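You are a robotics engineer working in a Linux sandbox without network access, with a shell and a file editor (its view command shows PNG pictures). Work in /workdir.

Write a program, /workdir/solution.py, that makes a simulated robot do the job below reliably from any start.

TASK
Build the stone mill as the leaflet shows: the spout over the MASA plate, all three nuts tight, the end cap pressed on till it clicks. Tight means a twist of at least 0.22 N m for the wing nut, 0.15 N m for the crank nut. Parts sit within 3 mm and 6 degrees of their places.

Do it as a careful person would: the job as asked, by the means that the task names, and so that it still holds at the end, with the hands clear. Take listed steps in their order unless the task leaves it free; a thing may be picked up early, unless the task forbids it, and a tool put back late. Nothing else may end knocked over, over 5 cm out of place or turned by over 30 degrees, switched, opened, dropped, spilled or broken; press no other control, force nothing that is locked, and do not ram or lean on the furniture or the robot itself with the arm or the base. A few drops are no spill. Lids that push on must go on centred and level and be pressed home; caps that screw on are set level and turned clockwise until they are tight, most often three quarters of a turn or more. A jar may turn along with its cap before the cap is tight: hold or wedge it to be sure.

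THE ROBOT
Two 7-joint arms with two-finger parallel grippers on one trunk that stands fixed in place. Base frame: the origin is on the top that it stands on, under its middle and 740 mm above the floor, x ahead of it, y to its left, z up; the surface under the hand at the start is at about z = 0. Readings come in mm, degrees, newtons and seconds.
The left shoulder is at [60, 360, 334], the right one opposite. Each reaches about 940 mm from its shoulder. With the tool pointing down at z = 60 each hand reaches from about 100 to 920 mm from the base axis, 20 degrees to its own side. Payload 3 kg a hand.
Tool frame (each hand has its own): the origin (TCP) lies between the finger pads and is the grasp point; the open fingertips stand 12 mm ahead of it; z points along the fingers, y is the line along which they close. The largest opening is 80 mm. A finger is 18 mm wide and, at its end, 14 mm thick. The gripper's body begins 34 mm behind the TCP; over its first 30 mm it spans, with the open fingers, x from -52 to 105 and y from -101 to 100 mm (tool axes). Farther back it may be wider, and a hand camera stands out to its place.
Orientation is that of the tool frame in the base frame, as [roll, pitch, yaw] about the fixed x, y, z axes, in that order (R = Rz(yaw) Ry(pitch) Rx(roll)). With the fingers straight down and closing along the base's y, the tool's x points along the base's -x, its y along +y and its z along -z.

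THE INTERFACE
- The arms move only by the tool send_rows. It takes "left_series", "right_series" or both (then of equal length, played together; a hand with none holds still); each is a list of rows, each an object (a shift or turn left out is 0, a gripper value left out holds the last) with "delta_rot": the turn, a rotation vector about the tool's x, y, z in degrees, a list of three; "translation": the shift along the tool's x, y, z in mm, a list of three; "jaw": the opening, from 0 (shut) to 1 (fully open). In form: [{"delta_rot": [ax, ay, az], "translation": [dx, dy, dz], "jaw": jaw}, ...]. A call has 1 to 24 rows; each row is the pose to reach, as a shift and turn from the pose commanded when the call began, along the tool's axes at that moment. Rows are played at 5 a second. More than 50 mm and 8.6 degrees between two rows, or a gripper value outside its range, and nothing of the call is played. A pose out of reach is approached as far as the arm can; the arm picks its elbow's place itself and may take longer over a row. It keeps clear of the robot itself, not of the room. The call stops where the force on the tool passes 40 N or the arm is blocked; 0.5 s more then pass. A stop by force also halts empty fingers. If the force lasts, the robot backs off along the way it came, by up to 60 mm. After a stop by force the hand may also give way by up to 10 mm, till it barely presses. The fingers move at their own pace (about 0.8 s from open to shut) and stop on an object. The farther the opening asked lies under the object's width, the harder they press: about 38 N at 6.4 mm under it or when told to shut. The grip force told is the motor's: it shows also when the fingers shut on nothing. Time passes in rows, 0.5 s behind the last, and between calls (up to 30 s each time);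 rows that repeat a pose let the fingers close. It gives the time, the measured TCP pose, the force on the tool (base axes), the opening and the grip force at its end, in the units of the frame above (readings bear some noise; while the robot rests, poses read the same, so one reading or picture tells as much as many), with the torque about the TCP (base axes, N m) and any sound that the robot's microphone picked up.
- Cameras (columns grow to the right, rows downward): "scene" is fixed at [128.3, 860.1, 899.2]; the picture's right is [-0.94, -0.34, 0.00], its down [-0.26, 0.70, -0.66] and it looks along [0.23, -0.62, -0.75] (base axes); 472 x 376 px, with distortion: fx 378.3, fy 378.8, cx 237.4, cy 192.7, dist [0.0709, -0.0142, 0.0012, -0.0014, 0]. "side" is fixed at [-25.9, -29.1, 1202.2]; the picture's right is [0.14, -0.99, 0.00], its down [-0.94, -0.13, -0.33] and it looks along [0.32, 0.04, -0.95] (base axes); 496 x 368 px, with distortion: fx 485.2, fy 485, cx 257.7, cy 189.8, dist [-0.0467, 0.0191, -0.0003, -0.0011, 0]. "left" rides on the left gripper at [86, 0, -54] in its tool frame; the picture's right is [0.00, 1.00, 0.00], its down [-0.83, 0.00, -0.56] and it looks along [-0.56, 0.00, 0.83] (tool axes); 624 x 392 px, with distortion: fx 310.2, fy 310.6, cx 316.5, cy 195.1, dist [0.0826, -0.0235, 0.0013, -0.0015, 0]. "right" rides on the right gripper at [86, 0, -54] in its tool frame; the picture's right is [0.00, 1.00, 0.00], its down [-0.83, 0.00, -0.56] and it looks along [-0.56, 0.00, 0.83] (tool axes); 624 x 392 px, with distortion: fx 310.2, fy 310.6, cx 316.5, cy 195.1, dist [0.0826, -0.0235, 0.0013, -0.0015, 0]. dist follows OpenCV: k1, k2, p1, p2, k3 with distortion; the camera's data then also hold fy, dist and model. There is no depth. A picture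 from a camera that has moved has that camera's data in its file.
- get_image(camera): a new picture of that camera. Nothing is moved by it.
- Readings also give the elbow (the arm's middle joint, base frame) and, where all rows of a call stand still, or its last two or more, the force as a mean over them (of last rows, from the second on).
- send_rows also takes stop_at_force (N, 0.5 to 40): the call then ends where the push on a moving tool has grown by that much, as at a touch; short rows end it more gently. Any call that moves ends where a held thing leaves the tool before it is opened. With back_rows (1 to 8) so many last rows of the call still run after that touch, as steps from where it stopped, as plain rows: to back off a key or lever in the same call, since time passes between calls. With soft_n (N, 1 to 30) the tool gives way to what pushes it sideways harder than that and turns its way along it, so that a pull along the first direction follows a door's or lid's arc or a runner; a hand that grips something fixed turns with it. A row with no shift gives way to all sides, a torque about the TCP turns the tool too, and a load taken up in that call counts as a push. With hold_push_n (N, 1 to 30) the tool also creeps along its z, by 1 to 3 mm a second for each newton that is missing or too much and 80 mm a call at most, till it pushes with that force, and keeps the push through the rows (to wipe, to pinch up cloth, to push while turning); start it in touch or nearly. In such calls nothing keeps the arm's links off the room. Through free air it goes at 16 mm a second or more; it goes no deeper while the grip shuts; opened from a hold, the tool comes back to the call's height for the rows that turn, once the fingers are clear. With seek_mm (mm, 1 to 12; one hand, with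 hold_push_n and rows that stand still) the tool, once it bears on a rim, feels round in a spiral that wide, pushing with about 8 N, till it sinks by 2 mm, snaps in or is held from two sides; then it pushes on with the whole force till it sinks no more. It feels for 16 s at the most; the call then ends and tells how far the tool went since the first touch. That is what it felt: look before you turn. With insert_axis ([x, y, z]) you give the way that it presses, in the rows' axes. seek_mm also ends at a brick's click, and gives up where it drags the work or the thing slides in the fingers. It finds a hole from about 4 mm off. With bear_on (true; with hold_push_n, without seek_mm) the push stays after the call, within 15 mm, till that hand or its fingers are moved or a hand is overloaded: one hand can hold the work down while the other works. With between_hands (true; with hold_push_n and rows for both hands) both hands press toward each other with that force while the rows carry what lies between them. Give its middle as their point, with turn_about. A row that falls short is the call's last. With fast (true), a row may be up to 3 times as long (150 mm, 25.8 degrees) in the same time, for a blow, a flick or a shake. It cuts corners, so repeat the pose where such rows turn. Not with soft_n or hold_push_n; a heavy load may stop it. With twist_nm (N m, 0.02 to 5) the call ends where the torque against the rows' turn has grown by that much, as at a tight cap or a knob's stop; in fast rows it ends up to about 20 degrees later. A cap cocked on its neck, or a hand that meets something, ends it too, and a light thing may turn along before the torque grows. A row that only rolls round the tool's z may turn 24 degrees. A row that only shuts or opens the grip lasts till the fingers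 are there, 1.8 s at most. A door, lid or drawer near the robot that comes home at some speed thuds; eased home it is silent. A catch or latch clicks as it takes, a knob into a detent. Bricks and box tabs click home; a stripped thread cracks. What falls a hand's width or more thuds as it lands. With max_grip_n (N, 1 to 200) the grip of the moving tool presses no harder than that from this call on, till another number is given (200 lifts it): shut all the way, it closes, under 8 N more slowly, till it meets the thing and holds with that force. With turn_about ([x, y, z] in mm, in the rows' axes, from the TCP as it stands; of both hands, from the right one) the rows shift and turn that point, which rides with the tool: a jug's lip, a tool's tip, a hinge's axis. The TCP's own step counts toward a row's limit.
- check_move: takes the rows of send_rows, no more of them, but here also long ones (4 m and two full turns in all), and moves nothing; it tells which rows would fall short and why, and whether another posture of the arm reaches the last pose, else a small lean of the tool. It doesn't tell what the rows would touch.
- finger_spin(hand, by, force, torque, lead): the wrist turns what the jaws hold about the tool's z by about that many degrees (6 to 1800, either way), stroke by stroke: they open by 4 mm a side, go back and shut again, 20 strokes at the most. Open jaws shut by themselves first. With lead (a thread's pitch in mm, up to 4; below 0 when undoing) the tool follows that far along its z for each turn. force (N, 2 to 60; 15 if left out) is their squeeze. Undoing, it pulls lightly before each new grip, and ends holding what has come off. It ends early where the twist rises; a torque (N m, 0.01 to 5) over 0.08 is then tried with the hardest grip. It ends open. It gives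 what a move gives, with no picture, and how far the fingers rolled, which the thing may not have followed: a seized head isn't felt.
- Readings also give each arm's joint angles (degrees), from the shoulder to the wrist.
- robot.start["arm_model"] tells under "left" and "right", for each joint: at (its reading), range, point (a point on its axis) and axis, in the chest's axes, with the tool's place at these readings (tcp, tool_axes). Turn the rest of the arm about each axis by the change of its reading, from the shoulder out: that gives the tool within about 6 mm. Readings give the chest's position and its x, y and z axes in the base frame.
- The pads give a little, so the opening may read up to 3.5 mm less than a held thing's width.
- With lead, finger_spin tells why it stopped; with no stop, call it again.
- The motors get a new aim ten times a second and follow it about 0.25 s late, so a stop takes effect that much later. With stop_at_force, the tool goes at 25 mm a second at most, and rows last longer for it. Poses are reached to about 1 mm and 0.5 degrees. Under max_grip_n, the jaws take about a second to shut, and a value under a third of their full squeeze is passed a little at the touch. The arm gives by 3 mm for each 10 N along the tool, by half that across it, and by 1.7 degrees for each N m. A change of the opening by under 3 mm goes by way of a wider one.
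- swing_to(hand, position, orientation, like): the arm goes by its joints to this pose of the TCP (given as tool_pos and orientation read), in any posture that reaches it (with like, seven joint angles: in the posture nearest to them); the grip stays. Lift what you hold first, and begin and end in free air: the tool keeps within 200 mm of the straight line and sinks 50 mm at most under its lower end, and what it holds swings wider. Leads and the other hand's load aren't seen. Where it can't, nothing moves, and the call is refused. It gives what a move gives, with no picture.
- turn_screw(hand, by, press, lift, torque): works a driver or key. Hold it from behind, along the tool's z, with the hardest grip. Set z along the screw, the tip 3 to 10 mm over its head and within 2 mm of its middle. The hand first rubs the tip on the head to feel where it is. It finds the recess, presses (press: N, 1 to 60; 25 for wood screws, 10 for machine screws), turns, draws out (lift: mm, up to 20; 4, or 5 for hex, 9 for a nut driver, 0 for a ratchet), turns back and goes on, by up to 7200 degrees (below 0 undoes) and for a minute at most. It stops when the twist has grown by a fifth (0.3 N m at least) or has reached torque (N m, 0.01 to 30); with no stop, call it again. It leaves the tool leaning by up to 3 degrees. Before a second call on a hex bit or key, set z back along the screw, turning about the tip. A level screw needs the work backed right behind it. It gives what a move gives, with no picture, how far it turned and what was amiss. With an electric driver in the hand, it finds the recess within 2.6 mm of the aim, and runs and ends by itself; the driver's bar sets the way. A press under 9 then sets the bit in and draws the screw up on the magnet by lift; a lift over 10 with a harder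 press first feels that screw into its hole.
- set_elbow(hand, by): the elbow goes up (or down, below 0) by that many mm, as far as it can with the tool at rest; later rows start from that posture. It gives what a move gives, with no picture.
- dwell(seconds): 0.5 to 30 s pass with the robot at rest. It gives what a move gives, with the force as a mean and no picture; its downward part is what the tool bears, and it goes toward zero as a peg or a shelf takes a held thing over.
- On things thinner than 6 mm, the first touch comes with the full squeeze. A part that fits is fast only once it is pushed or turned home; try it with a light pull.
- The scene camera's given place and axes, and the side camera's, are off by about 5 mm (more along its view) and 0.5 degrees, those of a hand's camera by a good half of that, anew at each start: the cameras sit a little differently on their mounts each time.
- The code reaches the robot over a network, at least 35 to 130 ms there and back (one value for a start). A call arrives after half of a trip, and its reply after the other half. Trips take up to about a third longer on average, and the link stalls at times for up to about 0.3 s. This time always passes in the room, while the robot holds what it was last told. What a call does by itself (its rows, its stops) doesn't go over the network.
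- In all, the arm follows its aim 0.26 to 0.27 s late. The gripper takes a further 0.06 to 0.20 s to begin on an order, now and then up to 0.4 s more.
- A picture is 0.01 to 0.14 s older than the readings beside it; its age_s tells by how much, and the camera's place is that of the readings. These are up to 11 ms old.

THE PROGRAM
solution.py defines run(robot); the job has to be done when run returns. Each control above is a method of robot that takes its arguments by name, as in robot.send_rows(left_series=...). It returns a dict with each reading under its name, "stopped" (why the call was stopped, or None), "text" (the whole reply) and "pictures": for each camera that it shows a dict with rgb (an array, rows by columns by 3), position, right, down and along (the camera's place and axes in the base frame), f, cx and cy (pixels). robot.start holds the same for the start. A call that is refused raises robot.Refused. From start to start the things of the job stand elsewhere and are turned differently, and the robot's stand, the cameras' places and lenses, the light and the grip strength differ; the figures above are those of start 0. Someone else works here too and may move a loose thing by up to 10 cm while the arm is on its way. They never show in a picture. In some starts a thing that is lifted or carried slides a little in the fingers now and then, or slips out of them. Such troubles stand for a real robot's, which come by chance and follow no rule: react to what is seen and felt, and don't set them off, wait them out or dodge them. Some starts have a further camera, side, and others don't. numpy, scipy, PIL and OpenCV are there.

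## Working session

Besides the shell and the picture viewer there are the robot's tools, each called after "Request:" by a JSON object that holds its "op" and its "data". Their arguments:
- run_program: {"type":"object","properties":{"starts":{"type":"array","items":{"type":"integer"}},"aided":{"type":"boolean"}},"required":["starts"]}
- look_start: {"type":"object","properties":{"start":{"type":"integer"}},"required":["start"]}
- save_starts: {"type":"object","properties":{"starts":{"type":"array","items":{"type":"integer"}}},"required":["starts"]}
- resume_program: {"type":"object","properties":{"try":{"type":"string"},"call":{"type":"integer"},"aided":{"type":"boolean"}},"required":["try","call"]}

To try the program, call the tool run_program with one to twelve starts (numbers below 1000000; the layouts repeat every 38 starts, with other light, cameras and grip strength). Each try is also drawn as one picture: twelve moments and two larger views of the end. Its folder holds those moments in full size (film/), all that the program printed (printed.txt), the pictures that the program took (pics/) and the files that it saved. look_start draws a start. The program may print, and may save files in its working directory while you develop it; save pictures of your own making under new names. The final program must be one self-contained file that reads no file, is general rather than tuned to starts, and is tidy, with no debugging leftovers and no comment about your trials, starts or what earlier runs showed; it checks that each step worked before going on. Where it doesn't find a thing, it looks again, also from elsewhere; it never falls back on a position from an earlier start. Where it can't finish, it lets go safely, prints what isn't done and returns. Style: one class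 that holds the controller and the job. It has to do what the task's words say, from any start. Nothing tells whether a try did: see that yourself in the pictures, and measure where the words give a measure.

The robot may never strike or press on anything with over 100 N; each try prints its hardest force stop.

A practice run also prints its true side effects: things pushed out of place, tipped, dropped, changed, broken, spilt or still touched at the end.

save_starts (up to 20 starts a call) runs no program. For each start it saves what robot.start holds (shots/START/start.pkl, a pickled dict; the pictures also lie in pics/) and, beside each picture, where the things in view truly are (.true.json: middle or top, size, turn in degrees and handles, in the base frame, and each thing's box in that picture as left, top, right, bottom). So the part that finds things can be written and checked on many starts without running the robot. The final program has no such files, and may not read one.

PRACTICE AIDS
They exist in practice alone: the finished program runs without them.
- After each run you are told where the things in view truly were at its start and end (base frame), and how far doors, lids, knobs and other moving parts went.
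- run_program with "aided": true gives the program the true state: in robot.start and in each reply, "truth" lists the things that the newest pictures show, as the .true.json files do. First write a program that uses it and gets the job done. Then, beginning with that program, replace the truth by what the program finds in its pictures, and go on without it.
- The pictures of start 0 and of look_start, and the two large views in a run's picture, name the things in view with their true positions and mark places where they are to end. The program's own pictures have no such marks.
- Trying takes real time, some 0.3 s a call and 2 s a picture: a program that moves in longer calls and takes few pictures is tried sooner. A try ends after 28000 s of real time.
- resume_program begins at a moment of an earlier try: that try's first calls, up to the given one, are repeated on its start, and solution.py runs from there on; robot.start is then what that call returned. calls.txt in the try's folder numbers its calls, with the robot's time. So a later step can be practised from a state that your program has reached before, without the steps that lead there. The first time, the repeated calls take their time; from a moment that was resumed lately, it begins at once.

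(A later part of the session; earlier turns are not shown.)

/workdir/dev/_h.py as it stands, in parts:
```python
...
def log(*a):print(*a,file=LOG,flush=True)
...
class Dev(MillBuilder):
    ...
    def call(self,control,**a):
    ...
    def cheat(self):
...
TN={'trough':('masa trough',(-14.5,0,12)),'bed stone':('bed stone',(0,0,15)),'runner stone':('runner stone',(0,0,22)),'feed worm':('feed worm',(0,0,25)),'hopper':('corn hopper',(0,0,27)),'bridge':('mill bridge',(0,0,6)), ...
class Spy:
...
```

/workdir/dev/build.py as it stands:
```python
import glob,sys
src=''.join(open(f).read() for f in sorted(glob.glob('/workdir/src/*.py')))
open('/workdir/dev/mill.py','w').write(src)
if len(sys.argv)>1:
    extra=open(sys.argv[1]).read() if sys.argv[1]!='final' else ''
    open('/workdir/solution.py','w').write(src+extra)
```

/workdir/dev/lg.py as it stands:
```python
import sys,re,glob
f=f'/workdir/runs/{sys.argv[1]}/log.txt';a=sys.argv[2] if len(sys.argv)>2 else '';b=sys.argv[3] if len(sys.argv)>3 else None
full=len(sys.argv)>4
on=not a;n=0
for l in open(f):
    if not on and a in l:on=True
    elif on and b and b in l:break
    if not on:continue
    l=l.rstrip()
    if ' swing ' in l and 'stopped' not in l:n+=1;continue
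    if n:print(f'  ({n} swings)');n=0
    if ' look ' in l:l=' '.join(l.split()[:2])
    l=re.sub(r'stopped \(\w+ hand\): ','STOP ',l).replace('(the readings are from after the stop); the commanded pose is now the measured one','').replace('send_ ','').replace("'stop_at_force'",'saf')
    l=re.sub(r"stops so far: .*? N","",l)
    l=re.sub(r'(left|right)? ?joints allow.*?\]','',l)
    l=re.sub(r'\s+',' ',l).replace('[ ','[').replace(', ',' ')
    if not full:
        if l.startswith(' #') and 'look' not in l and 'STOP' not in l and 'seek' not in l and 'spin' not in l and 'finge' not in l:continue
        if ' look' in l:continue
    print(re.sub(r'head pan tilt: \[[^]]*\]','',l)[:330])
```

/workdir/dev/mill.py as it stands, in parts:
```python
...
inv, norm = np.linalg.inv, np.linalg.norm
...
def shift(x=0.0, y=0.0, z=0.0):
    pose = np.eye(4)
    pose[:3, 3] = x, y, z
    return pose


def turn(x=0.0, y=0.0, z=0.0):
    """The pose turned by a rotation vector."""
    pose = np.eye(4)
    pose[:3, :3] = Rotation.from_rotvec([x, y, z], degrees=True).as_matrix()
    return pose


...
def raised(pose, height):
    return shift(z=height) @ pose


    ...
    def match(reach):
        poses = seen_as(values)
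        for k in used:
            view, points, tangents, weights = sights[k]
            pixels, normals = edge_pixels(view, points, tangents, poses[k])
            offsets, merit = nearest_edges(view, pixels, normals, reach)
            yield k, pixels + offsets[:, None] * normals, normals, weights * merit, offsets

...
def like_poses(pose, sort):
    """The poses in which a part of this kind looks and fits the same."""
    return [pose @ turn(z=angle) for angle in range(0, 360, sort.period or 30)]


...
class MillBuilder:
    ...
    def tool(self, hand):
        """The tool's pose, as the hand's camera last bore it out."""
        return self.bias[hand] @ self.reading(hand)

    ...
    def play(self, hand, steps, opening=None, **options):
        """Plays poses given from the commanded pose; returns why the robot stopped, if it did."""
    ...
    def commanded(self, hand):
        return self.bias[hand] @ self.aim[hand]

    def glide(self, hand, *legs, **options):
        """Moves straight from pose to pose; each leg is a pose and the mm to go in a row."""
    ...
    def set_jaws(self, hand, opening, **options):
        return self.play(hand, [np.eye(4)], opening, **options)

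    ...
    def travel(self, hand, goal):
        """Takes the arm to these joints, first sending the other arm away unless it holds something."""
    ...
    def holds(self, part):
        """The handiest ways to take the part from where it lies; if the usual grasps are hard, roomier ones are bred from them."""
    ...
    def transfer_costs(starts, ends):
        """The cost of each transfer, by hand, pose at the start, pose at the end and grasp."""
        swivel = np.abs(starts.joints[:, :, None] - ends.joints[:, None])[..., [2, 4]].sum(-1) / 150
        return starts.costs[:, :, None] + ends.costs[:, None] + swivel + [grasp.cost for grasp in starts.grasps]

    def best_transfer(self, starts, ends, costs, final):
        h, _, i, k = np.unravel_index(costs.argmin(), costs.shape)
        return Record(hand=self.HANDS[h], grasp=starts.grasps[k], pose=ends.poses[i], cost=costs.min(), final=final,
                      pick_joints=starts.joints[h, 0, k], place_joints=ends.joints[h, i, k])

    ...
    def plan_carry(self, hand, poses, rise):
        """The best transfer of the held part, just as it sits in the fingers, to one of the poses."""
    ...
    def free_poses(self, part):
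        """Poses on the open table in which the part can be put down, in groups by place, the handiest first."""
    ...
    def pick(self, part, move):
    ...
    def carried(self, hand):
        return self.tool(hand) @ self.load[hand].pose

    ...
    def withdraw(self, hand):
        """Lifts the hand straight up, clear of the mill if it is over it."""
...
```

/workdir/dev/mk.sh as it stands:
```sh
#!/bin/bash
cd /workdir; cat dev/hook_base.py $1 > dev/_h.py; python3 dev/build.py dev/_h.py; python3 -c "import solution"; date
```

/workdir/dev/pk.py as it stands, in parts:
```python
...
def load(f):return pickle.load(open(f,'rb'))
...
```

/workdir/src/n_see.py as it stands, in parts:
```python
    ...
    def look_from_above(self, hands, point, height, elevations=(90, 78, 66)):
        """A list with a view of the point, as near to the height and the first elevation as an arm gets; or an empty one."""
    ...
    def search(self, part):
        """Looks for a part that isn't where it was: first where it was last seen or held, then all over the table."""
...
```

View /workdir/v/a.png

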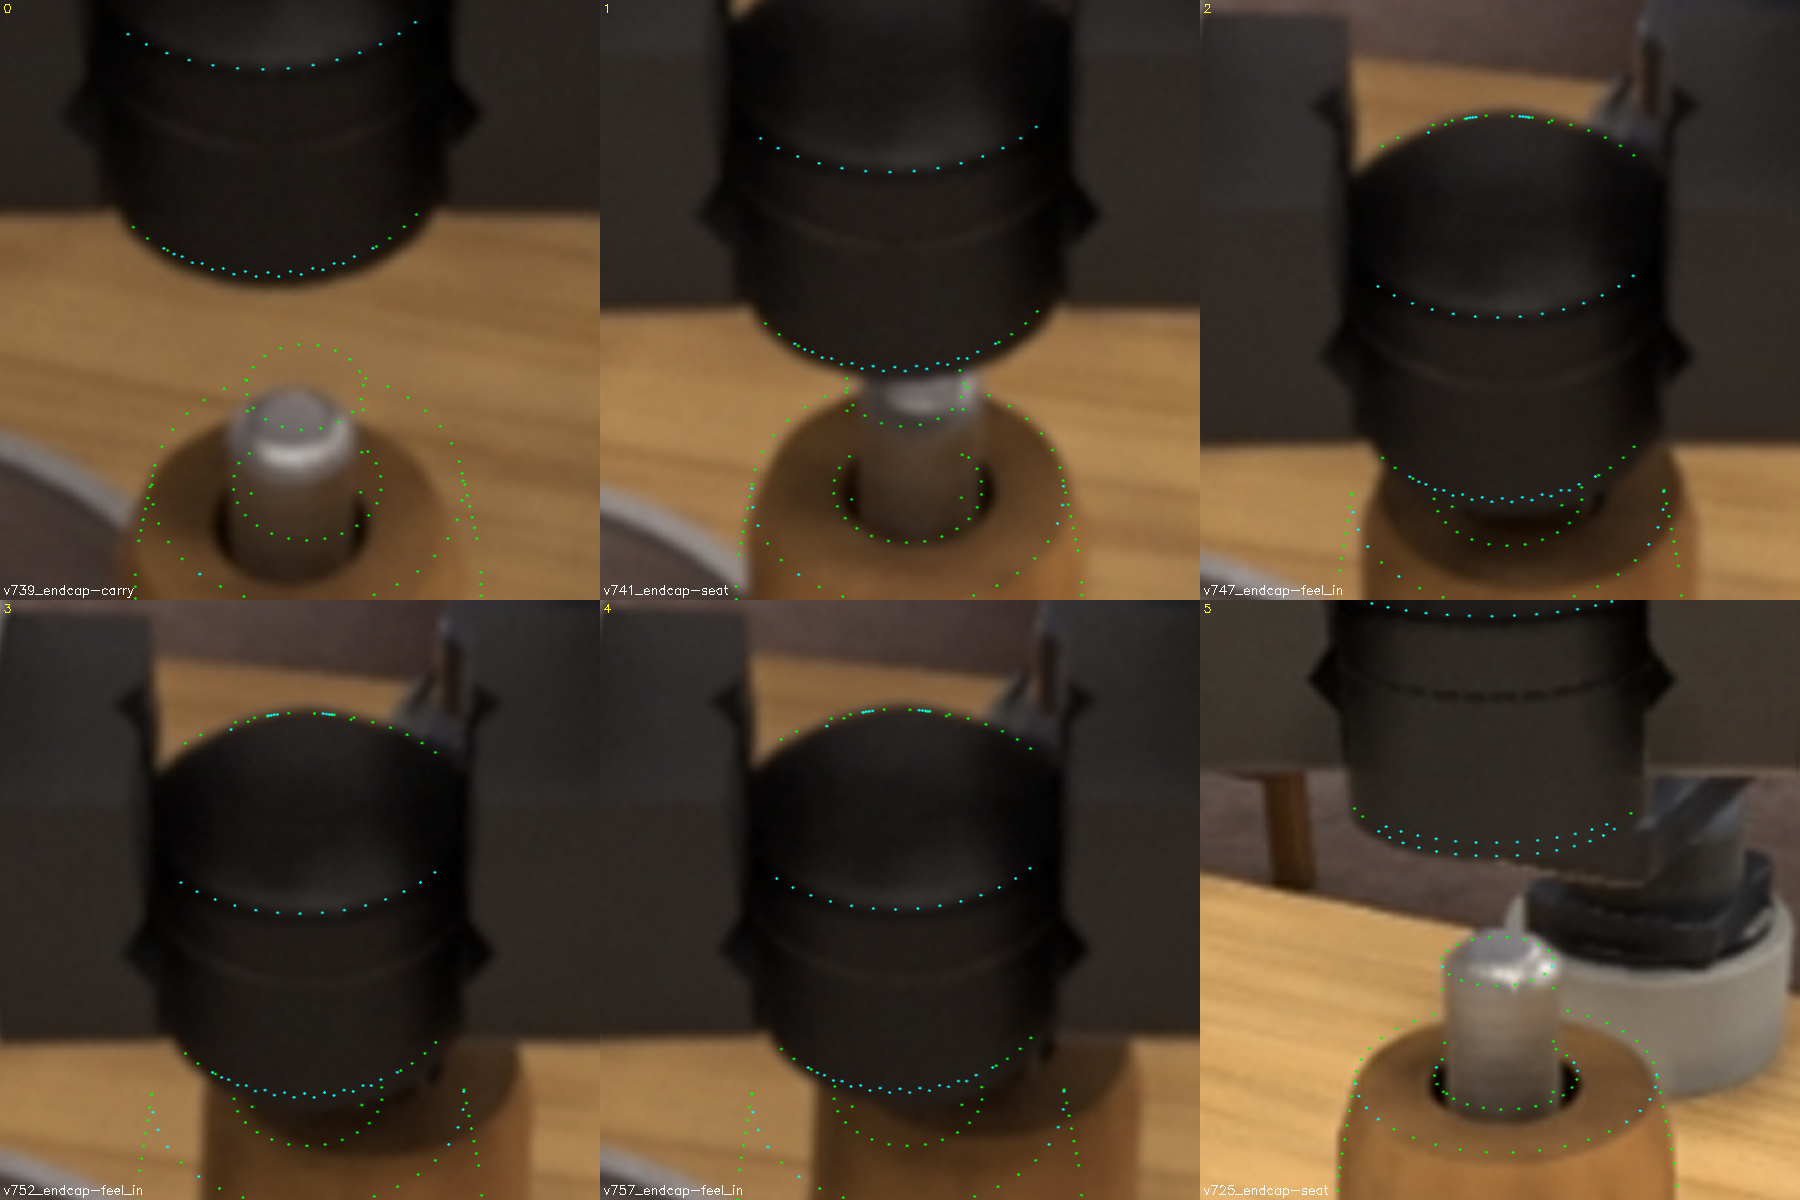

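```bash
cd /workdir; for s in 47 51 55 64; do echo == $s; cat runs/026_start$s/printed.txt | cut -c1-200; done; python3 dev/lg.py 026_start51 "PART feed worm" "zzzz" | cut -c1-200 | head -50; cd dev;  python3 ov.py 026_start51 281:"feed worm" s=700 c=2; cp ../v/a.png ../v/b.png;python3 ov.py 026_start51 281:"feed worm" full s=700 c=1; python3 -c "
import cv2,numpy as np
a=cv2.imread('../v/a.png');b=cv2.imread('../v/b.png')[:,:700];h=max(a.shape[0],b.shape[0]);o=np.zeros((h,1400,3),np.uint8);o[:a.shape[0],:700]=a[:,:700];o[:b.shape[0],700:]=b;cv2.imwrite('../v/a.png',o)"
```

```text
== 47
703s the left arm was stopped on its way: stopped (left hand): the force on the tool passed its limit at 55 N (the readings are from after the stop); the commanded pose is now the measured one
1098s the crank slipped out of the fingers
1100s the left arm was stopped on its way: stopped (left hand): the held thing left the tool; the commanded pose is now the measured one
1595s the left arm fell short of its aim
1612s the crank is not to be seen on the spindle
1618s the crank is not to be seen on the spindle
1623s the crank is not to be seen on the spindle
1628s the crank is not to be seen on the spindle
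Giving up: the crank is not to be seen on the spindle.
Not done: end cap
t 1637.6 cpu 358
== 51
350s the bed stone slipped out of the fingers
581s the feed worm is not in its seat
589s the feed worm is not where it was
652s the feed worm is nowhere to be seen
719s the feed worm is nowhere to be seen
Giving up: the feed worm is nowhere to be seen.
Not done: feed worm, hopper, bridge, bush, first wing nut, second wing nut, crank, crank nut, grip, end cap
t 729.5 cpu 307
== 55
The mill is built.
t 1518.9 cpu 298
== 64
280s the trough is not where it was
438s the runner stone slipped out of the fingers
557s the feed worm slipped out of the fingers
558s the left arm was stopped on its way: stopped (left hand): the held thing left the tool; the commanded pose is now the measured one
791s the bridge slipped out of the fingers
793s the left arm was stopped on its way: stopped (left hand): the held thing left the tool; the commanded pose is now the measured one
1234s the crank slipped out of the fingers
The mill is built.
t 1677.7 cpu 383
PART feed worm
 plan feed worm left True 4.0 [0.0 0.0 44.17 4.89 55.85 -9.19]
  (3 swings)
 confirm [-0.64 0.74 -0.0 -0.0 0.0 -1.88] 0.26
 confirm [0.19 0.05 0.2 0.0 0.0 -0.39] 0.28
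 grasp [1.14 0.09 0.49 -1.87 -0.1 1.2] 0.46 25.8
  (4 swings)
 slid [-0.05 0.0 -0.12 0.0 0.02 0.05] 0.52 0.52 0.46
 drift [-0.36 -0.39 0.55 -0.02 0.05 0.04] 0.69
 mate [-0.03 -0.0 4.0 0.28 0.14 -175.25] 0.45
 slid [-0.04 -0.11 -0.11 -0.04 0.07 -0.06] 0.54 0.54 0.46
 drift [-0.0 -0.26 0.64 -0.02 0.02 0.02] 0.69
 mate [-0.03 -0.01 4.0 0.33 0.22 -175.08] 0.49
 felt 0 108.74 [0.0 0.0 0.0] [-0.1 0.8 0.3]
 felt 0 89.04 [0.0 0.0 0.0] [-1.1 0.0 -0.2]
 felt 0 69.24 [0.0 0.0 0.0] [0.6 -0.4 -0.6]
 felt 0 49.24 [0.0 0.0 0.0] [0.3 -1.2 -0.3]
 felt 0 30.04 [0.0 0.0 0.0] [0.3 1.0 1.0]
 felt 0 12.44 [0.0 0.0 0.0] [-0.1 -1.1 -0.7]
 felt 0 4.34 [0.0 0.0 0.0] [-0.1 1.0 -0.4]
 felt 0 1.84 [0.0 0.0 0.0] [-0.4 0.1 0.1]
 seated at [-0.71 -0.14 70.34 0.41 -0.29 4.82]
 drift [-0.1 -0.21 0.86 -0.01 0.02 0.02] 0.62
 lies at [-0.66 0.19 114.41 -0.11 -0.37 4.91] [-0.18 0.51 48.41 -0.26 -0.14 -0.02] 0.42
CHECKPOINT trouble2 281
 TROUBLE the feed worm is not in its seat
 plan feed worm left True 2.62 [0.0 0.0 44.88 -24.9 39.09 61.63]
  (2 swings)
 confirm [-2.15 -4.14 0.0 0.0 -0.0 0.08] 0.0
CHECKPOINT trouble3 285
 TROUBLE the feed worm is not where it was
  (1 swings)
  (1 swings)
  (2 swings)
  (2 swings)
  (2 swings)
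  (1 swings)
  (2 swings)
  (4 swings)
  (2 swings)
  (1 swings)
  (2 swings)
CHECKPOINT trouble4 316
 TROUBLE the feed worm is nowhere to be seen
  (3 swings)
  (1 swings)
  (2 swings)
  (2 swings)
  (2 swings)
  (1 swings)
```

View /workdir/v/a.png

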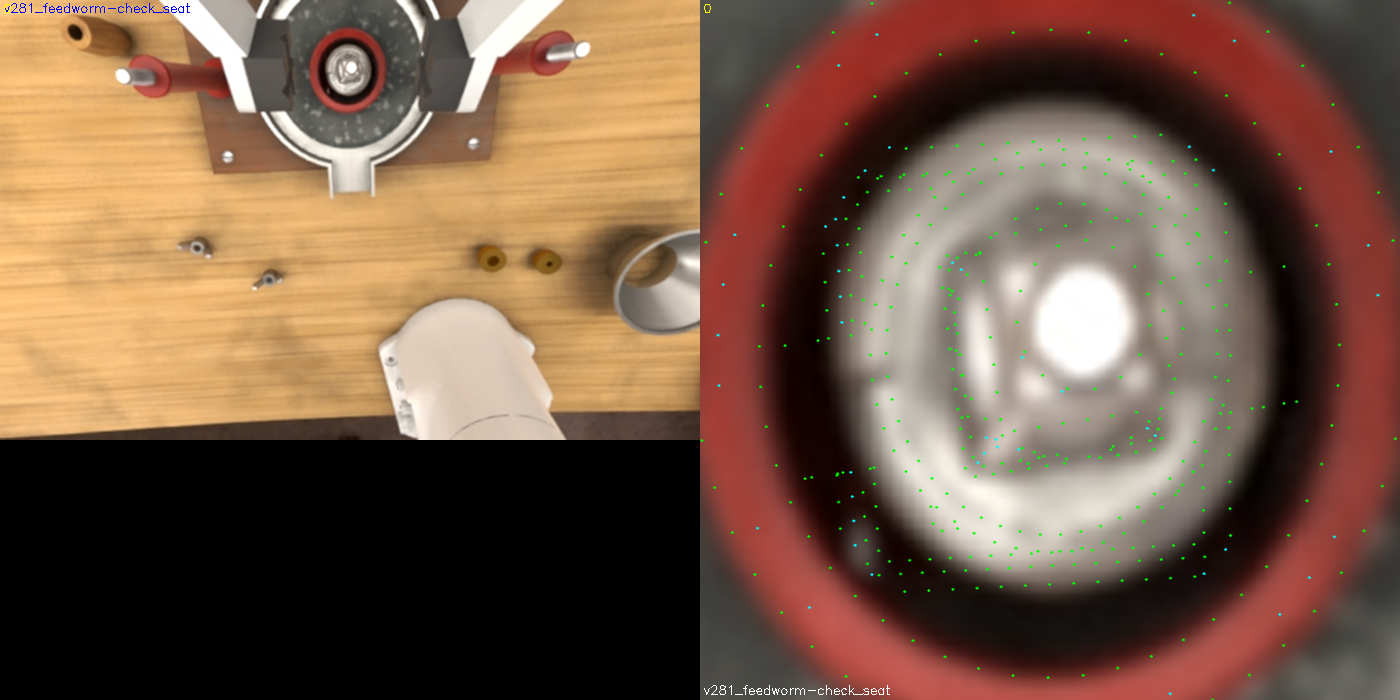

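```bash
cd /workdir; for r in $(grep -l "slipped out" runs/*/log.txt); do echo "=== $r"; grep -n -B7 -A0 "TROUBLE.*slipped" $r | grep -v "look\|CHECKP" | cut -c1-330 | sed -e 's/like\[[^]]*\] q\[[^]]*\]//' ; done | cut -c1-260
```

```text
=== runs/018_start10/log.txt
=== runs/018_start20/log.txt
=== runs/026_start47/log.txt
788-    confirm [-0.33, 0.01, 0.56, 0.0, -0.0, 0.03] 0.17
789-  #517 1094.7 send_ l n3 [0.3 0.3 5.9][-0.   0.1 -0.1] {'stop_at_force': 5} -> [434.5, 169.7, 13.2] [-179.9, 0.1, 29.3] F[0.5, 0.0, -0.6] M[-0.03, 0.01, 0.01] o26.8 g0.0  stops so far: 1, the hardest at 55 N
790-  #518 1096.0 send_ l n1 [0. 0. 0.][0. 0. 0.]  -> [434.5, 169.7, 13.2] [-179.9, 0.1, 29.3] F[-1.2, 1.0, -0.2] M[-0.01, 0.04, 0.02] o15.2 g26.6  stops so far: 1, the hardest at 55 N
792-    grasp [0.7, 0.15, 0.38, -0.08, 0.03, -0.19] 0.53 15.2
793-  #520 1098.5 send_ l n8 [  0.   -0.  -86.3][ 0. -0. -0.]  -> [434.9, 169.9, 98.9] [-179.9, 0.2, 29.3] F[0.8, 0.0, 0.5] M[-0.01, -0.01, 0.0] o1.0 g0.1  stops so far: 1, the hardest at 55 N
795:    TROUBLE the crank slipped out of the fingers
=== runs/026_start51/log.txt
201-  #148 343.8 send_ l n1 [0. 0. 0.][0. 0. 0.]  -> [520.2, 845.1, 28.0] [-179.9, -12.0, -36.9] F[0.0, -0.8, 0.5] M[0.14, -0.1, -0.01] o37.8 g19.8  
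203-    grasp [-0.2, 0.15, 0.14, -0.21, -0.01, 0.07] 0.7 37.8
204-  #150 345.7 send_ l n5 [ 12.5  -0.  -58.7][-0.  0. -0.]  -> [519.7, 844.2, 88.5] [-180.0, -12.1, -36.8] F[0.2, 0.1, -5.9] M[0.16, -0.12, -0.01] o37.8 g19.5  
205-  #151 348.4 swing l  -> [520.0, 844.7, 158.2] [-180.0, -12.0, -36.8] F[-0.1, 0.1, -5.6] M[0.15, -0.15, 0.0] o37.8 g19.8  
206-  #152 350.5 swing l  -> [518.0, 607.0, 310.9] [-178.6, -9.9, -69.9] F[0.3, 0.7, 0.0] M[-0.04, -0.02, 0.02] o0.0 g15.4 stopped (left hand): the held thing left the tool; the commanded pose is now the measured one heard: thud
208:    TROUBLE the bed stone slipped out of the fingers
=== runs/026_start64/log.txt
290-    confirm [0.24, -0.07, 0.99, 0.0, -0.0, -0.08] 0.6
291-  #205 433.7 send_ l n3 [-3.6  0.2  4.5][-0.  -0.   0.1] {'stop_at_force': 5} -> [509.3, 105.3, 43.4] [-179.9, -42.0, 85.6] F[-0.1, -0.4, -0.4] M[0.03, 0.0, 0.01] o62.7 g0.1  
292-  #206 435.3 send_ l n1 [0. 0. 0.][0. 0. 0.]  -> [508.6, 104.7, 43.2] [-180.0, -42.0, 85.7] F[-1.4, 0.3, 0.0] M[-0.14, -0.18, -0.1] o51.8 g41.4  
294-    grasp [0.16, 0.08, -0.36, 0.17, 0.06, -0.2] 0.68 51.8
295-  #208 438.5 send_ l n6 [ 40.1  -0.  -44.6][-0. -0. -0.]  -> [508.8, 104.8, 103.9] [179.9, -41.9, 85.6] F[0.1, 0.5, -0.6] M[0.02, 0.0, -0.01] o0.1 g20.5 stopped in row 6 (left hand): the held thing left the tool; the commanded pose is now the measured one 
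297:    TROUBLE the runner stone slipped out of the fingers
--
378-    confirm [0.08, -0.06, 0.34, -0.0, -0.0, 0.14] 0.31
379-  #260 553.6 send_ l n4 [-5.6 -0.1  4.2][ 0.1  0.1 -0.1] {'stop_at_force': 5} -> [672.8, 119.9, 43.6] [180.0, -50.6, 53.3] F[-1.5, 0.7, 0.2] M[-0.02, 0.02, 0.01] o34.6 g0.2  
380-  #261 554.8 send_ l n1 [0. 0. 0.][0. 0. 0.]  -> [672.9, 119.7, 43.7] [179.6, -51.0, 54.1] F[1.2, -0.3, 0.5] M[0.03, 0.0, 0.01] o25.2 g41.3  
382-    grasp [0.38, -1.08, 0.44, -0.36, -0.17, 0.61] 0.53 25.2
383-  #263 557.1 send_ l n6 [ 48.9  -0.  -39.7][-0. -0.  0.]  -> [673.4, 119.0, 106.2] [179.6, -50.9, 54.1] F[-0.2, -0.4, 0.0] M[-0.02, 0.02, 0.0] o0.0 g31.9  
385:    TROUBLE the feed worm slipped out of the fingers
--
564-    confirm [-0.51, 0.05, 1.23, -0.0, -0.0, -0.04] 0.61
565-  #379 788.1 send_ l n4 [-1.   0.2  6. ][-0. -0.  0.] {'stop_at_force': 5} -> [568.4, -62.4, 14.9] [-179.8, -15.1, 179.6] F[-0.2, -0.6, -0.2] M[-0.01, 0.03, 0.0] o36.5 g0.1  
566-  #380 789.3 send_ l n1 [0. 0. 0.][0. 0. 0.]  -> [568.3, -62.4, 14.7] [-179.9, -15.1, 179.7] F[-0.8, 0.7, 0.0] M[0.05, 0.0, -0.02] o25.9 g41.1  
568-    grasp [0.63, 0.01, 0.06, -0.12, -0.11, -0.1] 0.6 25.9
569-  #382 791.3 send_ l n5 [ 15.5  -0.  -58. ][ 0.  0. -0.]  -> [567.8, -62.8, 74.3] [-179.8, -15.1, 179.6] F[-0.2, 0.0, 0.4] M[0.02, 0.0, 0.01] o10.5 g0.0  
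571:    TROUBLE the bridge slipped out of the fingers
--
889-  #588 1228.1 send_ r n4 [ 0.5 -0.5  7.2][ 0.1  0.  -0.1] {'stop_at_force': 5} -> [289.0, -54.8, 13.6] [180.0, -0.1, 152.8] F[-0.3, -0.8, 0.6] M[0.03, 0.0, 0.01] o26.8 g0.1  
890-  #589 1229.3 send_ r n1 [0. 0. 0.][0. 0. 0.]  -> [288.9, -54.8, 13.6] [180.0, -0.1, 152.8] F[-0.5, 0.4, -0.1] M[0.0, -0.04, 0.04] o15.3 g41.0  
892-    grasp [-0.4, -0.04, 0.17, -0.0, -0.14, -0.39] 0.57 15.3
893-  #591 1231.9 send_ r n8 [  0.   -0.1 -86.3][ 0. -0. -0.]  -> [288.5, -54.6, 99.4] [180.0, -0.1, 152.8] F[0.6, 0.6, 0.0] M[0.05, 0.02, 0.01] o15.3 g40.8  
894-  #592 1234.5 swing r  -> [372.2, 103.6, 150.8] [179.3, 0.7, -168.5] F[0.3, -0.8, -0.1] M[-0.01, 0.02, 0.01] o0.0 g32.0 stopped (right hand): the held thing left the tool; the commanded pose is now the measured one heard: thud
896:    TROUBLE the crank slipped out of the fingers
```

```bash
cd /workdir; cat > dev/h14.py <<'EOF'
def tr(b,part,near=None):
    n=TN[part.sort][0];ts=[t for t in (b.robot.truth or []) if t['name']==n]
    if near is not None:ts.sort(key=lambda t:norm(np.array(t['centre'][:2])-near[:2]))
    return ts[0] if ts else None
def drop(b,name,H,speed,tilt,rng):
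    p=b.parts[name];b.tag=name
    st=b.holds(p);move=b.best_transfer(st,st,b.transfer_costs(st,st),False);hand=move.hand
    b.pick(p,move)
    for poses in b.free_poses(p):
        mv=b.plan_carry(hand,np.concatenate([like_poses(q,p.kind) for q in poses[:4]]),H)
        if mv.cost<6:break
    b.travel(hand,mv.place_joints)
    if tilt:
        lean=np.degrees(np.arcsin(b.tool(hand)[2,0]))
        b.glide(hand,(b.commanded(hand)@turn(y=-tilt if lean>10 else tilt),20))
    at=b.carried(hand)[:3,3];b.load[hand]=None;p.pose=None
    a=rng.uniform(0,7);d=np.array([np.cos(a),np.sin(a),0])*speed/5;C=b.commanded(hand)
    if speed:b.glide(hand,(shift(*-2*d)@C,40))
    C=b.commanded(hand)
    b.play(hand,[inv(C)@shift(*d*k)@C for k in range(1,5)],[0,move.grasp.opening,move.grasp.opening,move.grasp.opening])
    b.call('dwell',seconds=2)
    b.glide(hand,(raised(b.commanded(hand),max(130-H,1)),30));b.set_jaws(hand,60)
    b.tag=name+'wide';b.look_from_above(b.HANDS,at*(1,1,0),330);t=tr(b,p,at)
    log('DROP',name,H,speed,tilt,'at',at,'->',t and (np.array(t['centre'])-at*(1,1,0),t))
    pickle.dump(t,open(f't{b.nc:03d}.pkl','wb'))
    if not t:return False
    c=np.array(t['centre']);p.pose=shift(c[0],c[1],0)@turn(z=t['yaw']+(180 if name=='crank' else 0))@shift(*-np.array(TN[p.sort][1])*(1,1,0))
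    if t['tilt']>20:
        for el in((74,86,62,50),(50,62)):
            b.tag=name+'near';b.look_from_above(b.HANDS,c,190+0.3*norm(p.shape.high-p.shape.low) if el[0]>60 else 130,el);t=tr(b,p,at);pickle.dump(t,open(f't{b.nc:03d}.pkl','wb'));log('   again',t and (t['centre'],t['tilt'],t['yaw']))
    return t and t['tilt']<20
def run(robot):
    b=Dev(Spy(robot));b.cheat();rng=np.random.default_rng(b.s)
    names=['feed worm','grip','bush','crank nut','end cap','first wing nut','second wing nut','hopper','crank']
    up={n:True for n in names}
    for rnd in range(3):
        for n in names:
            if not up[n]:continue
            H,speed,tilt=[(rng.uniform(45,80),0,0),(rng.uniform(120,250),rng.uniform(60,200),0),(rng.uniform(100,160),150,45)][rnd]
            try:up[n]=drop(b,n,H,speed,tilt,rng)
            except Exception as e:
                log('EXC',n,repr(e));up[n]=False
                for h in b.HANDS:
                    try:b.load[h]=None;b.set_jaws(h,60);b.withdraw(h)
                    except Exception:pass
    print('t',b.state['t'])
EOF
dev/mk.sh dev/h14.py
```

```text
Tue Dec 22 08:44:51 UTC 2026
```

Request:
{"op": "run_program", "data": {"starts": [0,1,12,20], "aided": true}}

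```text
start 0: the program ran to its end; ended at 890 s after 557 calls; force stops 0; side effects: sm hopper was dropped, not set down; sm bush was dropped, not set down; sm nut was dropped, not set down; sm crank was dropped, not set down; picture: runs/027_start0/film.png
truly, at the start (base frame, mm): masa trough middle [291.0, 456.0, 12.0], turned 93.0 degrees; bed stone middle [532.0, 442.0, 15.0], turned 131.0 degrees; mill spindle middle [250.0, 106.0, 6.0], turned 103.0 degrees; runner stone middle [470.0, -247.0, 22.0], turned -100.0 degrees; feed worm middle [693.0, -181.0, 25.0], turned -89.0 degrees; corn hopper middle [259.0, -252.0, 27.0], turned 144.0 degrees; mill bridge middle [590.0, -360.0, 6.0], turned -178.0 degrees; bearing bush middle [149.0, 203.0, 11.0], turned -142.0 degrees; mill crank middle [272.0, -91.0, 37.0], turned 146.0 degrees; crank grip middle [265.0, 251.0, 28.0], turned -81.0 degrees; wing nut middle [179.0, 20.0, 11.0], turned -134.0 degrees; wing nut middle [505.0, 181.0, 11.0], turned 79.0 degrees; crank nut middle [150.0, -97.0, 8.0], turned -125.0 degrees; end cap middle [310.0, 282.0, 8.0], turned 92.0 degrees; stone mill leaflet middle [633.0, 89.0, 133.0], turned -91.0 degrees; narrow divider middle [415.0, -426.0, 48.0], turned 0.0 degrees
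truly, at the end (base frame, mm): masa trough middle [291.0, 456.0, 12.0], turned 93.0 degrees; bed stone middle [532.0, 442.0, 15.0], turned 131.0 degrees; mill spindle middle [250.0, 106.0, 6.0], turned 103.0 degrees; runner stone middle [470.0, -247.0, 22.0], turned -100.0 degrees; feed worm middle [324.0, -105.0, 13.0], turned 21.0 degrees; corn hopper middle [332.0, -287.0, 34.0], turned 108.0 degrees; mill bridge middle [590.0, -360.0, 6.0], turned -178.0 degrees; bearing bush middle [375.0, -105.0, 12.0], turned 164.0 degrees; mill crank middle [638.0, -163.0, 12.0], turned -48.0 degrees; crank grip middle [176.0, 403.0, 13.0], turned -64.0 degrees; wing nut middle [261.0, -184.0, 7.0], turned -90.0 degrees; wing nut middle [384.0, 384.0, 7.0], turned -83.0 degrees; crank nut middle [351.0, -316.0, 8.0], turned 103.0 degrees; end cap middle [461.0, 324.0, 8.0], turned 170.0 degrees; narrow divider middle [415.0, -426.0, 48.0], turned 0.0 degrees; wide divider middle [415.0, -474.0, 48.0], turned 0.0 degrees
t 889.8

start 1: the program ran to its end; ended at 573 s after 360 calls; force stops 0; side effects: none; picture: runs/027_start1/film.png
truly, at the start (base frame, mm): masa trough middle [271.0, 383.0, 12.0], turned 66.0 degrees; bed stone middle [554.0, 335.0, 15.0], turned 154.0 degrees; mill spindle middle [210.0, 45.0, 6.0], turned 95.0 degrees; runner stone middle [450.0, -271.0, 22.0], turned -108.0 degrees; feed worm middle [400.0, 226.0, 25.0], turned -128.0 degrees; corn hopper middle [293.0, -200.0, 27.0], turned 174.0 degrees; mill bridge middle [568.0, -404.0, 6.0], turned 85.0 degrees; bearing bush middle [119.0, -163.0, 11.0], turned -79.0 degrees; mill crank middle [197.0, -157.0, 37.0], turned -87.0 degrees; crank grip middle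 [423.0, 402.0, 28.0], turned -129.0 degrees; wing nut middle [137.0, 46.0, 11.0], turned 134.0 degrees; wing nut middle [279.0, 220.0, 11.0], turned -118.0 degrees; crank nut middle [123.0, -8.0, 8.0], turned -14.0 degrees; end cap middle [189.0, 197.0, 8.0], turned -177.0 degrees; stone mill leaflet middle [589.0, 26.0, 133.0], turned -90.0 degrees
truly, at the end (base frame, mm): masa trough middle [271.0, 383.0, 12.0], turned 66.0 degrees; bed stone middle [554.0, 335.0, 15.0], turned 154.0 degrees; mill spindle middle [210.0, 45.0, 6.0], turned 95.0 degrees; runner stone middle [450.0, -271.0, 22.0], turned -108.0 degrees; feed worm middle [471.0, 166.0, 14.0], turned 150.0 degrees; corn hopper middle [315.0, -215.0, 27.0], turned 172.0 degrees; mill bridge middle [568.0, -404.0, 6.0], turned 85.0 degrees; bearing bush middle [234.0, -154.0, 13.0], turned -125.0 degrees; mill crank middle [319.0, -224.0, 77.0], turned -146.0 degrees; crank grip middle [247.0, 385.0, 15.0], turned 96.0 degrees; wing nut middle [135.0, 55.0, 11.0], turned 140.0 degrees; wing nut middle [378.0, 210.0, 7.0], turned -133.0 degrees; crank nut middle [124.0, -8.0, 8.0], turned -12.0 degrees; end cap middle [454.0, 267.0, 8.0], turned -145.0 degrees; stone mill leaflet middle [589.0, 26.0, 133.0], turned -90.0 degrees
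truly, parts that move: pink mailer right lid wing turns from 90 (shut) to 0 (open) degrees: 0 at the start, 0 to 0 on the way, 0 at the end
t 573.0

start 12: the program ran to its end; ended at 895 s after 590 calls; force stops 0; side effects: none; picture: runs/027_start12/film.png
truly, at the start (base frame, mm): masa trough middle [283.0, 337.0, 12.0], turned 117.0 degrees; bed stone middle [563.0, 277.0, 15.0], turned -76.0 degrees; mill spindle middle [249.0, 44.0, 6.0], turned 98.0 degrees; runner stone middle [505.0, -290.0, 22.0], turned -90.0 degrees; feed worm middle [361.0, -213.0, 25.0], turned -58.0 degrees; corn hopper middle [362.0, -397.0, 27.0], turned 178.0 degrees; mill bridge middle [576.0, -392.0, 6.0], turned -3.0 degrees; bearing bush middle [163.0, 13.0, 11.0], turned 37.0 degrees; mill crank middle [256.0, -177.0, 37.0], turned -85.0 degrees; crank grip middle [496.0, 122.0, 28.0], turned 121.0 degrees; wing nut middle [160.0, 100.0, 11.0], turned 66.0 degrees; wing nut middle [392.0, 164.0, 11.0], turned -162.0 degrees; crank nut middle [416.0, -215.0, 8.0], turned -113.0 degrees; end cap middle [503.0, -19.0, 8.0], turned -4.0 degrees; stone mill leaflet middle [639.0, -20.0, 133.0], turned -90.0 degrees; narrow divider middle [415.0, -526.0, 48.0], turned 0.0 degrees
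truly, at the end (base frame, mm): masa trough middle [283.0, 337.0, 12.0], turned 117.0 degrees; bed stone middle [563.0, 277.0, 15.0], turned -76.0 degrees; mill spindle middle [249.0, 44.0, 6.0], turned 98.0 degrees; runner stone middle [505.0, -290.0, 22.0], turned -90.0 degrees; feed worm middle [340.0, -256.0, 14.0], turned -119.0 degrees; corn hopper middle [261.0, -463.0, 39.0], turned -120.0 degrees; mill bridge middle [576.0, -392.0, 6.0], turned -3.0 degrees; bearing bush middle [485.0, 309.0, 11.0], turned 63.0 degrees; mill crank middle [264.0, -348.0, 37.0], turned -119.0 degrees; crank grip middle [269.0, 307.0, 17.0], turned 75.0 degrees; wing nut middle [462.0, 207.0, 13.0], turned 59.0 degrees; wing nut middle [359.0, 195.0, 7.0], turned 179.0 degrees; crank nut middle [662.0, -343.0, 8.0], turned 83.0 degrees; end cap middle [357.0, -321.0, 9.0], turned 65.0 degrees; stone mill leaflet middle [639.0, -20.0, 133.0], turned -90.0 degrees
t 895.2

start 20: the program ran to its end; ended at 669 s after 451 calls; force stops 0; side effects: sm bush was dropped, not set down; sm nut was dropped, not set down; picture: runs/027_start20/film.png
truly, at the start (base frame, mm): masa trough middle [276.0, 457.0, 12.0], turned -81.0 degrees; bed stone middle [631.0, 548.0, 15.0], turned -96.0 degrees; mill spindle middle [213.0, 73.0, 6.0], turned 60.0 degrees; runner stone middle [610.0, -152.0, 22.0], turned -174.0 degrees; feed worm middle [501.0, -58.0, 25.0], turned -98.0 degrees; corn hopper middle [215.0, -276.0, 27.0], turned -57.0 degrees; mill bridge middle [558.0, -281.0, 6.0], turned -2.0 degrees; bearing bush middle [291.0, -146.0, 11.0], turned 172.0 degrees; mill crank middle [334.0, -84.0, 37.0], turned 175.0 degrees; crank grip middle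 [536.0, 468.0, 28.0], turned 108.0 degrees; wing nut middle [480.0, 335.0, 11.0], turned 178.0 degrees; wing nut middle [499.0, 399.0, 11.0], turned -125.0 degrees; crank nut middle [501.0, -159.0, 8.0], turned -14.0 degrees; end cap middle [449.0, 297.0, 8.0], turned -70.0 degrees; stone mill leaflet middle [643.0, 167.0, 133.0], turned -92.0 degrees; narrow divider middle [415.0, -376.0, 48.0], turned 0.0 degrees
truly, at the end (base frame, mm): masa trough middle [276.0, 457.0, 12.0], turned -81.0 degrees; bed stone middle [631.0, 548.0, 15.0], turned -96.0 degrees; mill spindle middle [213.0, 73.0, 6.0], turned 60.0 degrees; runner stone middle [610.0, -152.0, 22.0], turned -174.0 degrees; feed worm middle [354.0, -164.0, 14.0], turned -55.0 degrees; corn hopper middle [247.0, -127.0, 39.0], turned -6.0 degrees; mill bridge middle [558.0, -281.0, 6.0], turned -2.0 degrees; mill crank middle [334.0, -84.0, 37.0], turned 175.0 degrees; crank grip middle [597.0, 412.0, 13.0], turned 63.0 degrees; wing nut middle [414.0, 361.0, 11.0], turned 29.0 degrees; wing nut middle [487.0, 358.0, 13.0], turned 0.0 degrees; end cap middle [403.0, 376.0, 8.0], turned -74.0 degrees; stone mill leaflet middle [643.0, 167.0, 133.0], turned -92.0 degrees
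truly, parts that move: pink mailer right lid wing turns from 90 (shut) to 0 (open) degrees: 0 at the start, 0 to 0 on the way, 0 at the end
t 668.6
```

```bash
cd /workdir; for s in 0 1 12 20; do echo == $s; grep "^DROP\|^EXC\|again" runs/027_start$s/log.txt | python3 -c "
import sys,re
for l in sys.stdin:
    if l.startswith('DROP'):
        m=re.match(r'DROP (.*?) ([\d.]+) ([\d.]+) (\d+) at (\[.*?\]) -> (.*)',l)
        r=m.group(6)
        d=re.search(r'array\((\[.*?\])\)',r);t=re.search(r\"'tilt': ([\d.]+)\",r)
        print('%-16s H%3d v%3d t%2s'%(m.group(1),float(m.group(2)),float(m.group(3)),m.group(4)),m.group(5),d and d.group(1),'tilt',t and t.group(1))
    else:print('      ',l.strip()[:150])
"; done; grep -m1 "^DROP" runs/027_start0/log.txt
```

```text
== 0
feed worm        H 67 v  0 t 0 [ 385.7 -121.    66.5] [-60.7,  16. ,  13. ] tilt 90
       again ([325.0, -105.0, 13.0], 90, 21.0)
       again ([325.0, -105.0, 13.0], 90, 21.0)
grip             H 76 v  0 t 0 [410.8 304.8  77.3] [-0.8,  0.2, 28. ] tilt 0
bush             H 73 v  0 t 0 [ 411.4 -120.8   73. ] [-0.4,  0.8, 11. ] tilt 0
crank nut        H 51 v  0 t 0 [ 359.6 -319.4   52.1] [0.4, 0.4, 8. ] tilt 0
end cap          H 45 v  0 t 0 [309.4 305.5  46.9] [ 0.6, -1.5,  8. ] tilt 0
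first wing nut   H 58 v  0 t 0 [ 361.2 -195.3   58. ] [-1.2,  0.3, 11. ] tilt 0
second wing nut  H 69 v  0 t 0 [409.7 379.2  70. ] [ 1.3, -1.2, 11. ] tilt 0
hopper           H 55 v  0 t 0 [ 236.6 -270.9   55.4] [ 4.4, -1.1, 27. ] tilt 0
crank            H 65 v  0 t 0 [ 234.6 -144.5   66. ] [-22.6,  27.5,  37. ] tilt 0
grip             H149 v147 t 0 [459.6 304.3 151.1] [ 0.4,  0.7, 28. ] tilt 0
bush             H151 v182 t 0 [ 435.8 -120.3  151.2] [ 12.2, -17.7,  11. ] tilt 0
crank nut        H178 v171 t 0 [ 361.  -321.   178.1] [-19.,  -6.,   8.] tilt 0
end cap          H145 v 72 t 0 [334.1 304.4 146.9] [ 2.9, -3.4,  8. ] tilt 0
first wing nut   H145 v191 t 0 [ 336.4 -196.4  146.5] [-75.4,  12.4,   7. ] tilt 97
       again ([261.0, -184.0, 7.0], 97, -90.0)
       again ([261.0, -184.0, 7.0], 97, -90.0)
second wing nut  H240 v121 t 0 [408.8 379.9 241.2] [-24.8,   4.1,   7. ] tilt 97
       again ([384.0, 384.0, 7.0], 97, -83.0)
       again ([384.0, 384.0, 7.0], 97, -83.0)
hopper           H200 v199 t 0 [ 236.2 -345.6  200.3] [ 21.8, -11.4,  27. ] tilt 0
       EXC crank RuntimeError('the left arm fell short of its aim')
grip             H106 v150 t45 [485.9 297.3 118.1] [-309.9,  105.7,   13. ] tilt 94
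       again ([176.0, 403.0, 13.0], 94, -64.0)
       again ([176.0, 403.0, 13.0], 94, -64.0)
bush             H151 v150 t45 [ 416.  -139.9  160.2] [-41. ,  34.9,  12. ] tilt 68
       again ([375.0, -105.0, 12.0], 68, 164.0)
       again ([375.0, -105.0, 12.0], 68, 164.0)
       EXC crank nut RuntimeError('the right arm fell short of its aim')
end cap          H155 v150 t45 [471.7 308.6 161.5] [-10.7,  15.4,   8. ] tilt 0
hopper           H102 v150 t45 [ 309.9 -274.   116.1] [ 22.1, -13. ,  34. ] tilt 17
== 1
feed worm        H 62 v  0 t 0 [409.6 255.4  63.8] [-23.6, -40.4,  14. ] tilt 90
       again ([386.0, 215.0, 14.0], 90, 150.0)
       again ([386.0, 215.0, 14.0], 90, 150.0)
grip             H 59 v  0 t 0 [435.6 405.5  61.2] [-0.6, -1.5, 28. ] tilt 0
       EXC bush RuntimeError('the bush slipped out of the fingers')
       EXC crank nut RuntimeError('the crank nut slipped out of the fingers')
end cap          H 52 v  0 t 0 [434.5 303.3  52.6] [0.5, 1.7, 8. ] tilt 0
       EXC first wing nut RuntimeError('the first wing nut slipped out of the fingers')
second wing nut  H 54 v  0 t 0 [309.7 253.6  54.5] [-0.7,  1.4, 11. ] tilt 0
       EXC hopper RuntimeError('the hopper is not where it was')
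crank            H 46 v  0 t 0 [ 335.4 -194.4   47.4] [-16.4, -29.6,  77. ] tilt 26
       again ([319.0, -224.0, 77.0], 26, -146.0)
       again ([319.0, -224.0, 77.0], 26, -146.0)
grip             H197 v 96 t 0 [435.2 404.9 197.8] [ 1.8, -1.9, 28. ] tilt 0
end cap          H217 v 80 t 0 [435.2 304.6 218.8] [-0.2, -8.6,  8. ] tilt 0
second wing nut  H144 v172 t 0 [309.9 253.  144.2] [-13.9,  -9. ,  11. ] tilt 0
grip             H128 v150 t45 [463.9 412.6 141.2] [-216.9,  -27.6,   15. ] tilt 80
       again ([247.0, 385.0, 15.0], 80, 96.0)
       again ([247.0, 385.0, 15.0], 80, 96.0)
end cap          H150 v150 t45 [445.9 305.2 156. ] [  8.1, -38.2,   8. ] tilt 0
       EXC second wing nut RuntimeError('the right arm fell short of its aim')
== 12
feed worm        H 53 v  0 t 0 [ 335.8 -245.4   52.7] [-0.8,  0.4, 25. ] tilt 0
grip             H 53 v  0 t 0 [409.6 256.   54. ] [ 0.4, -1. , 28. ] tilt 0
bush             H 45 v  0 t 0 [458.9 380.5  46. ] [ 0.1, -0.5, 11. ] tilt 0
       EXC crank nut RuntimeError('the crank nut slipped out of the fingers')
end cap          H 51 v  0 t 0 [ 285.2 -321.    52. ] [-0.2,  2. ,  8. ] tilt 0
first wing nut   H 47 v  0 t 0 [185.  203.6  47. ] [ 1. ,  2.4, 11. ] tilt 0
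second wing nut  H 52 v  0 t 0 [384.6 181.   53.6] [ 0.4, -2. , 11. ] tilt 0
hopper           H 49 v  0 t 0 [ 211.  -470.9   49.7] [48. , 18.9, 39. ] tilt 60
       again ([259.0, -452.0, 39.0], 60, -138.0)
       again ([258.0, -452.0, 39.0], 60, -138.0)
crank            H 66 v  0 t 0 [ 235.1 -244.4   67.2] [-17.1, -30.6,  37. ] tilt 0
feed worm        H214 v144 t 0 [ 360.3 -245.8  215.5] [ 9.7,  3.8, 25. ] tilt 0
grip             H237 v 99 t 0 [434.2 280.2 238.4] [-6.2, -3.2, 28. ] tilt 0
bush             H181 v172 t 0 [459.6 380.5 182.8] [-7.6, -2.5, 11. ] tilt 0
end cap          H236 v130 t 0 [ 385.8 -346.4  236.2] [-0.8,  0.4,  8. ] tilt 0
first wing nut   H176 v100 t 0 [160.2 104.9 176.7] [-1.2, -0.9, 11. ] tilt 0
second wing nut  H172 v166 t 0 [384.3 205.9 173.5] [-11.3,  -4.9,  11. ] tilt 0
       EXC crank RuntimeError('the left arm fell short of its aim')
feed worm        H118 v150 t45 [ 390.  -258.6  131.9] [-50. ,   2.6,  14. ] tilt 90
       again ([340.0, -256.0, 14.0], 90, -119.0)
       again ([340.0, -256.0, 14.0], 90, -119.0)
grip             H146 v150 t45 [462.5 272.7 160.3] [-193.5,   34.3,   17. ] tilt 94
       again ([269.0, 307.0, 17.0], 94, 75.0)
       again ([269.0, 307.0, 17.0], 94, 75.0)
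bush             H108 v150 t45 [416.2 305.1 118.3] [68.8,  3.9, 11. ] tilt 180
       again ([485.0, 309.0, 11.0], 180, 63.0)
       again ([485.0, 309.0, 11.0], 180, 63.0)
end cap          H153 v150 t45 [ 397.4 -345.7  158.1] [-40.4,  24.7,   9. ] tilt 85
       again ([357.0, -321.0, 9.0], 85, 65.0)
       again ([357.0, -321.0, 9.0], 85, 65.0)
first wing nut   H146 v150 t45 [466.8 213.7 151.4] [-4.8, -6.7, 13. ] tilt 51
       again ([462.0, 207.0, 13.0], 51, 59.0)
       again ([462.0, 207.0, 13.0], 51, 59.0)
second wing nut  H104 v150 t45 [361.2 218.8 110.2] [ -2.2, -23.8,   7. ] tilt 97
       again ([359.0, 195.0, 7.0], 97, 179.0)
       again ([359.0, 195.0, 7.0], 97, 179.0)
== 20
feed worm        H 54 v  0 t 0 [ 409.3 -167.9   55.1] [ 0.7, -1.1, 25. ] tilt 0
grip             H 47 v  0 t 0 [460.1 505.5  48.4] [-0.1,  0.5, 28. ] tilt 0
bush             H 67 v  0 t 0 [ 359.8 -245.    67.9] [ 0.2,  0. , 11. ] tilt 0
crank nut        H 73 v  0 t 0 [459.8 -93.   73.8] [ 0.2, -2. ,  8. ] tilt 0
       EXC end cap RuntimeError('the end cap is not where it was')
first wing nut   H 69 v  0 t 0 [409.5 329.6  70.4] [ 1.5,  1.4, 11. ] tilt 0
second wing nut  H 47 v  0 t 0 [484.5 404.7  49.1] [ 1.5,  2.3, 11. ] tilt 0
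hopper           H 69 v  0 t 0 [ 235.  -192.3   68.7] [12. , 65.3, 39. ] tilt 60
       again ([247.0, -127.0, 39.0], 60, -6.0)
       again ([247.0, -127.0, 39.0], 60, -6.0)
       EXC crank RuntimeError('the crank is not where it was')
feed worm        H176 v148 t 0 [ 385.2 -142.5  176. ] [-31.2, -21.5,  14. ] tilt 90
       again ([354.0, -164.0, 14.0], 90, -55.0)
       again ([354.0, -164.0, 14.0], 90, -55.0)
grip             H157 v122 t 0 [435.  529.6 158.3] [ 4. ,  1.4, 28. ] tilt 0
bush             H162 v140 t 0 [ 434.7 -193.1  162.2] [-8.7, -1.9, 11. ] tilt 0
crank nut        H188 v109 t 0 [409.8 -92.7 188.7] [ 5.2, -0.3,  8. ] tilt 0
first wing nut   H199 v 99 t 0 [409.6 329.6 200.5] [-36.6,  -4.6,  11. ] tilt 0
second wing nut  H184 v 69 t 0 [459.8 355.2 185.4] [-0.8,  1.8, 11. ] tilt 0
grip             H131 v150 t45 [432.6 462.9 145.3] [164.4, -50.9,  13. ] tilt 94
       again ([597.0, 412.0, 13.0], 94, 63.0)
       again ([597.0, 412.0, 13.0], 94, 63.0)
bush             H127 v150 t45 [ 444.5 -177.3  135.2] [84.5, 23.3, 12. ] tilt 68
       again ([529.0, -154.0, 12.0], 68, 85.0)
       again ([529.0, -154.0, 12.0], 68, 85.0)
crank nut        H114 v150 t45 [ 401.5 -101.7  120.2] [ 7.5, -5.3,  8. ] tilt 0
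       EXC first wing nut RuntimeError('the left arm fell short of its aim')
second wing nut  H152 v150 t45 [471.  354.7 157.3] [16. ,  3.3, 13. ] tilt 51
       again ([487.0, 358.0, 13.0], 51, 0.0)
       again ([487.0, 358.0, 13.0], 51, 0.0)
DROP feed worm 67.2936590562509 0 0 at [ 385.7 -121.    66.5] -> (array([-60.7,  16. ,  13. ]), {'name': 'feed worm', 'centre': [325.0, -105.0, 13.0], 'size': [26.0, 26.0, 50.0], 'yaw': 21.0, 'tilt': 90, 'foot_top_z': [0.0, 27.0]})
```

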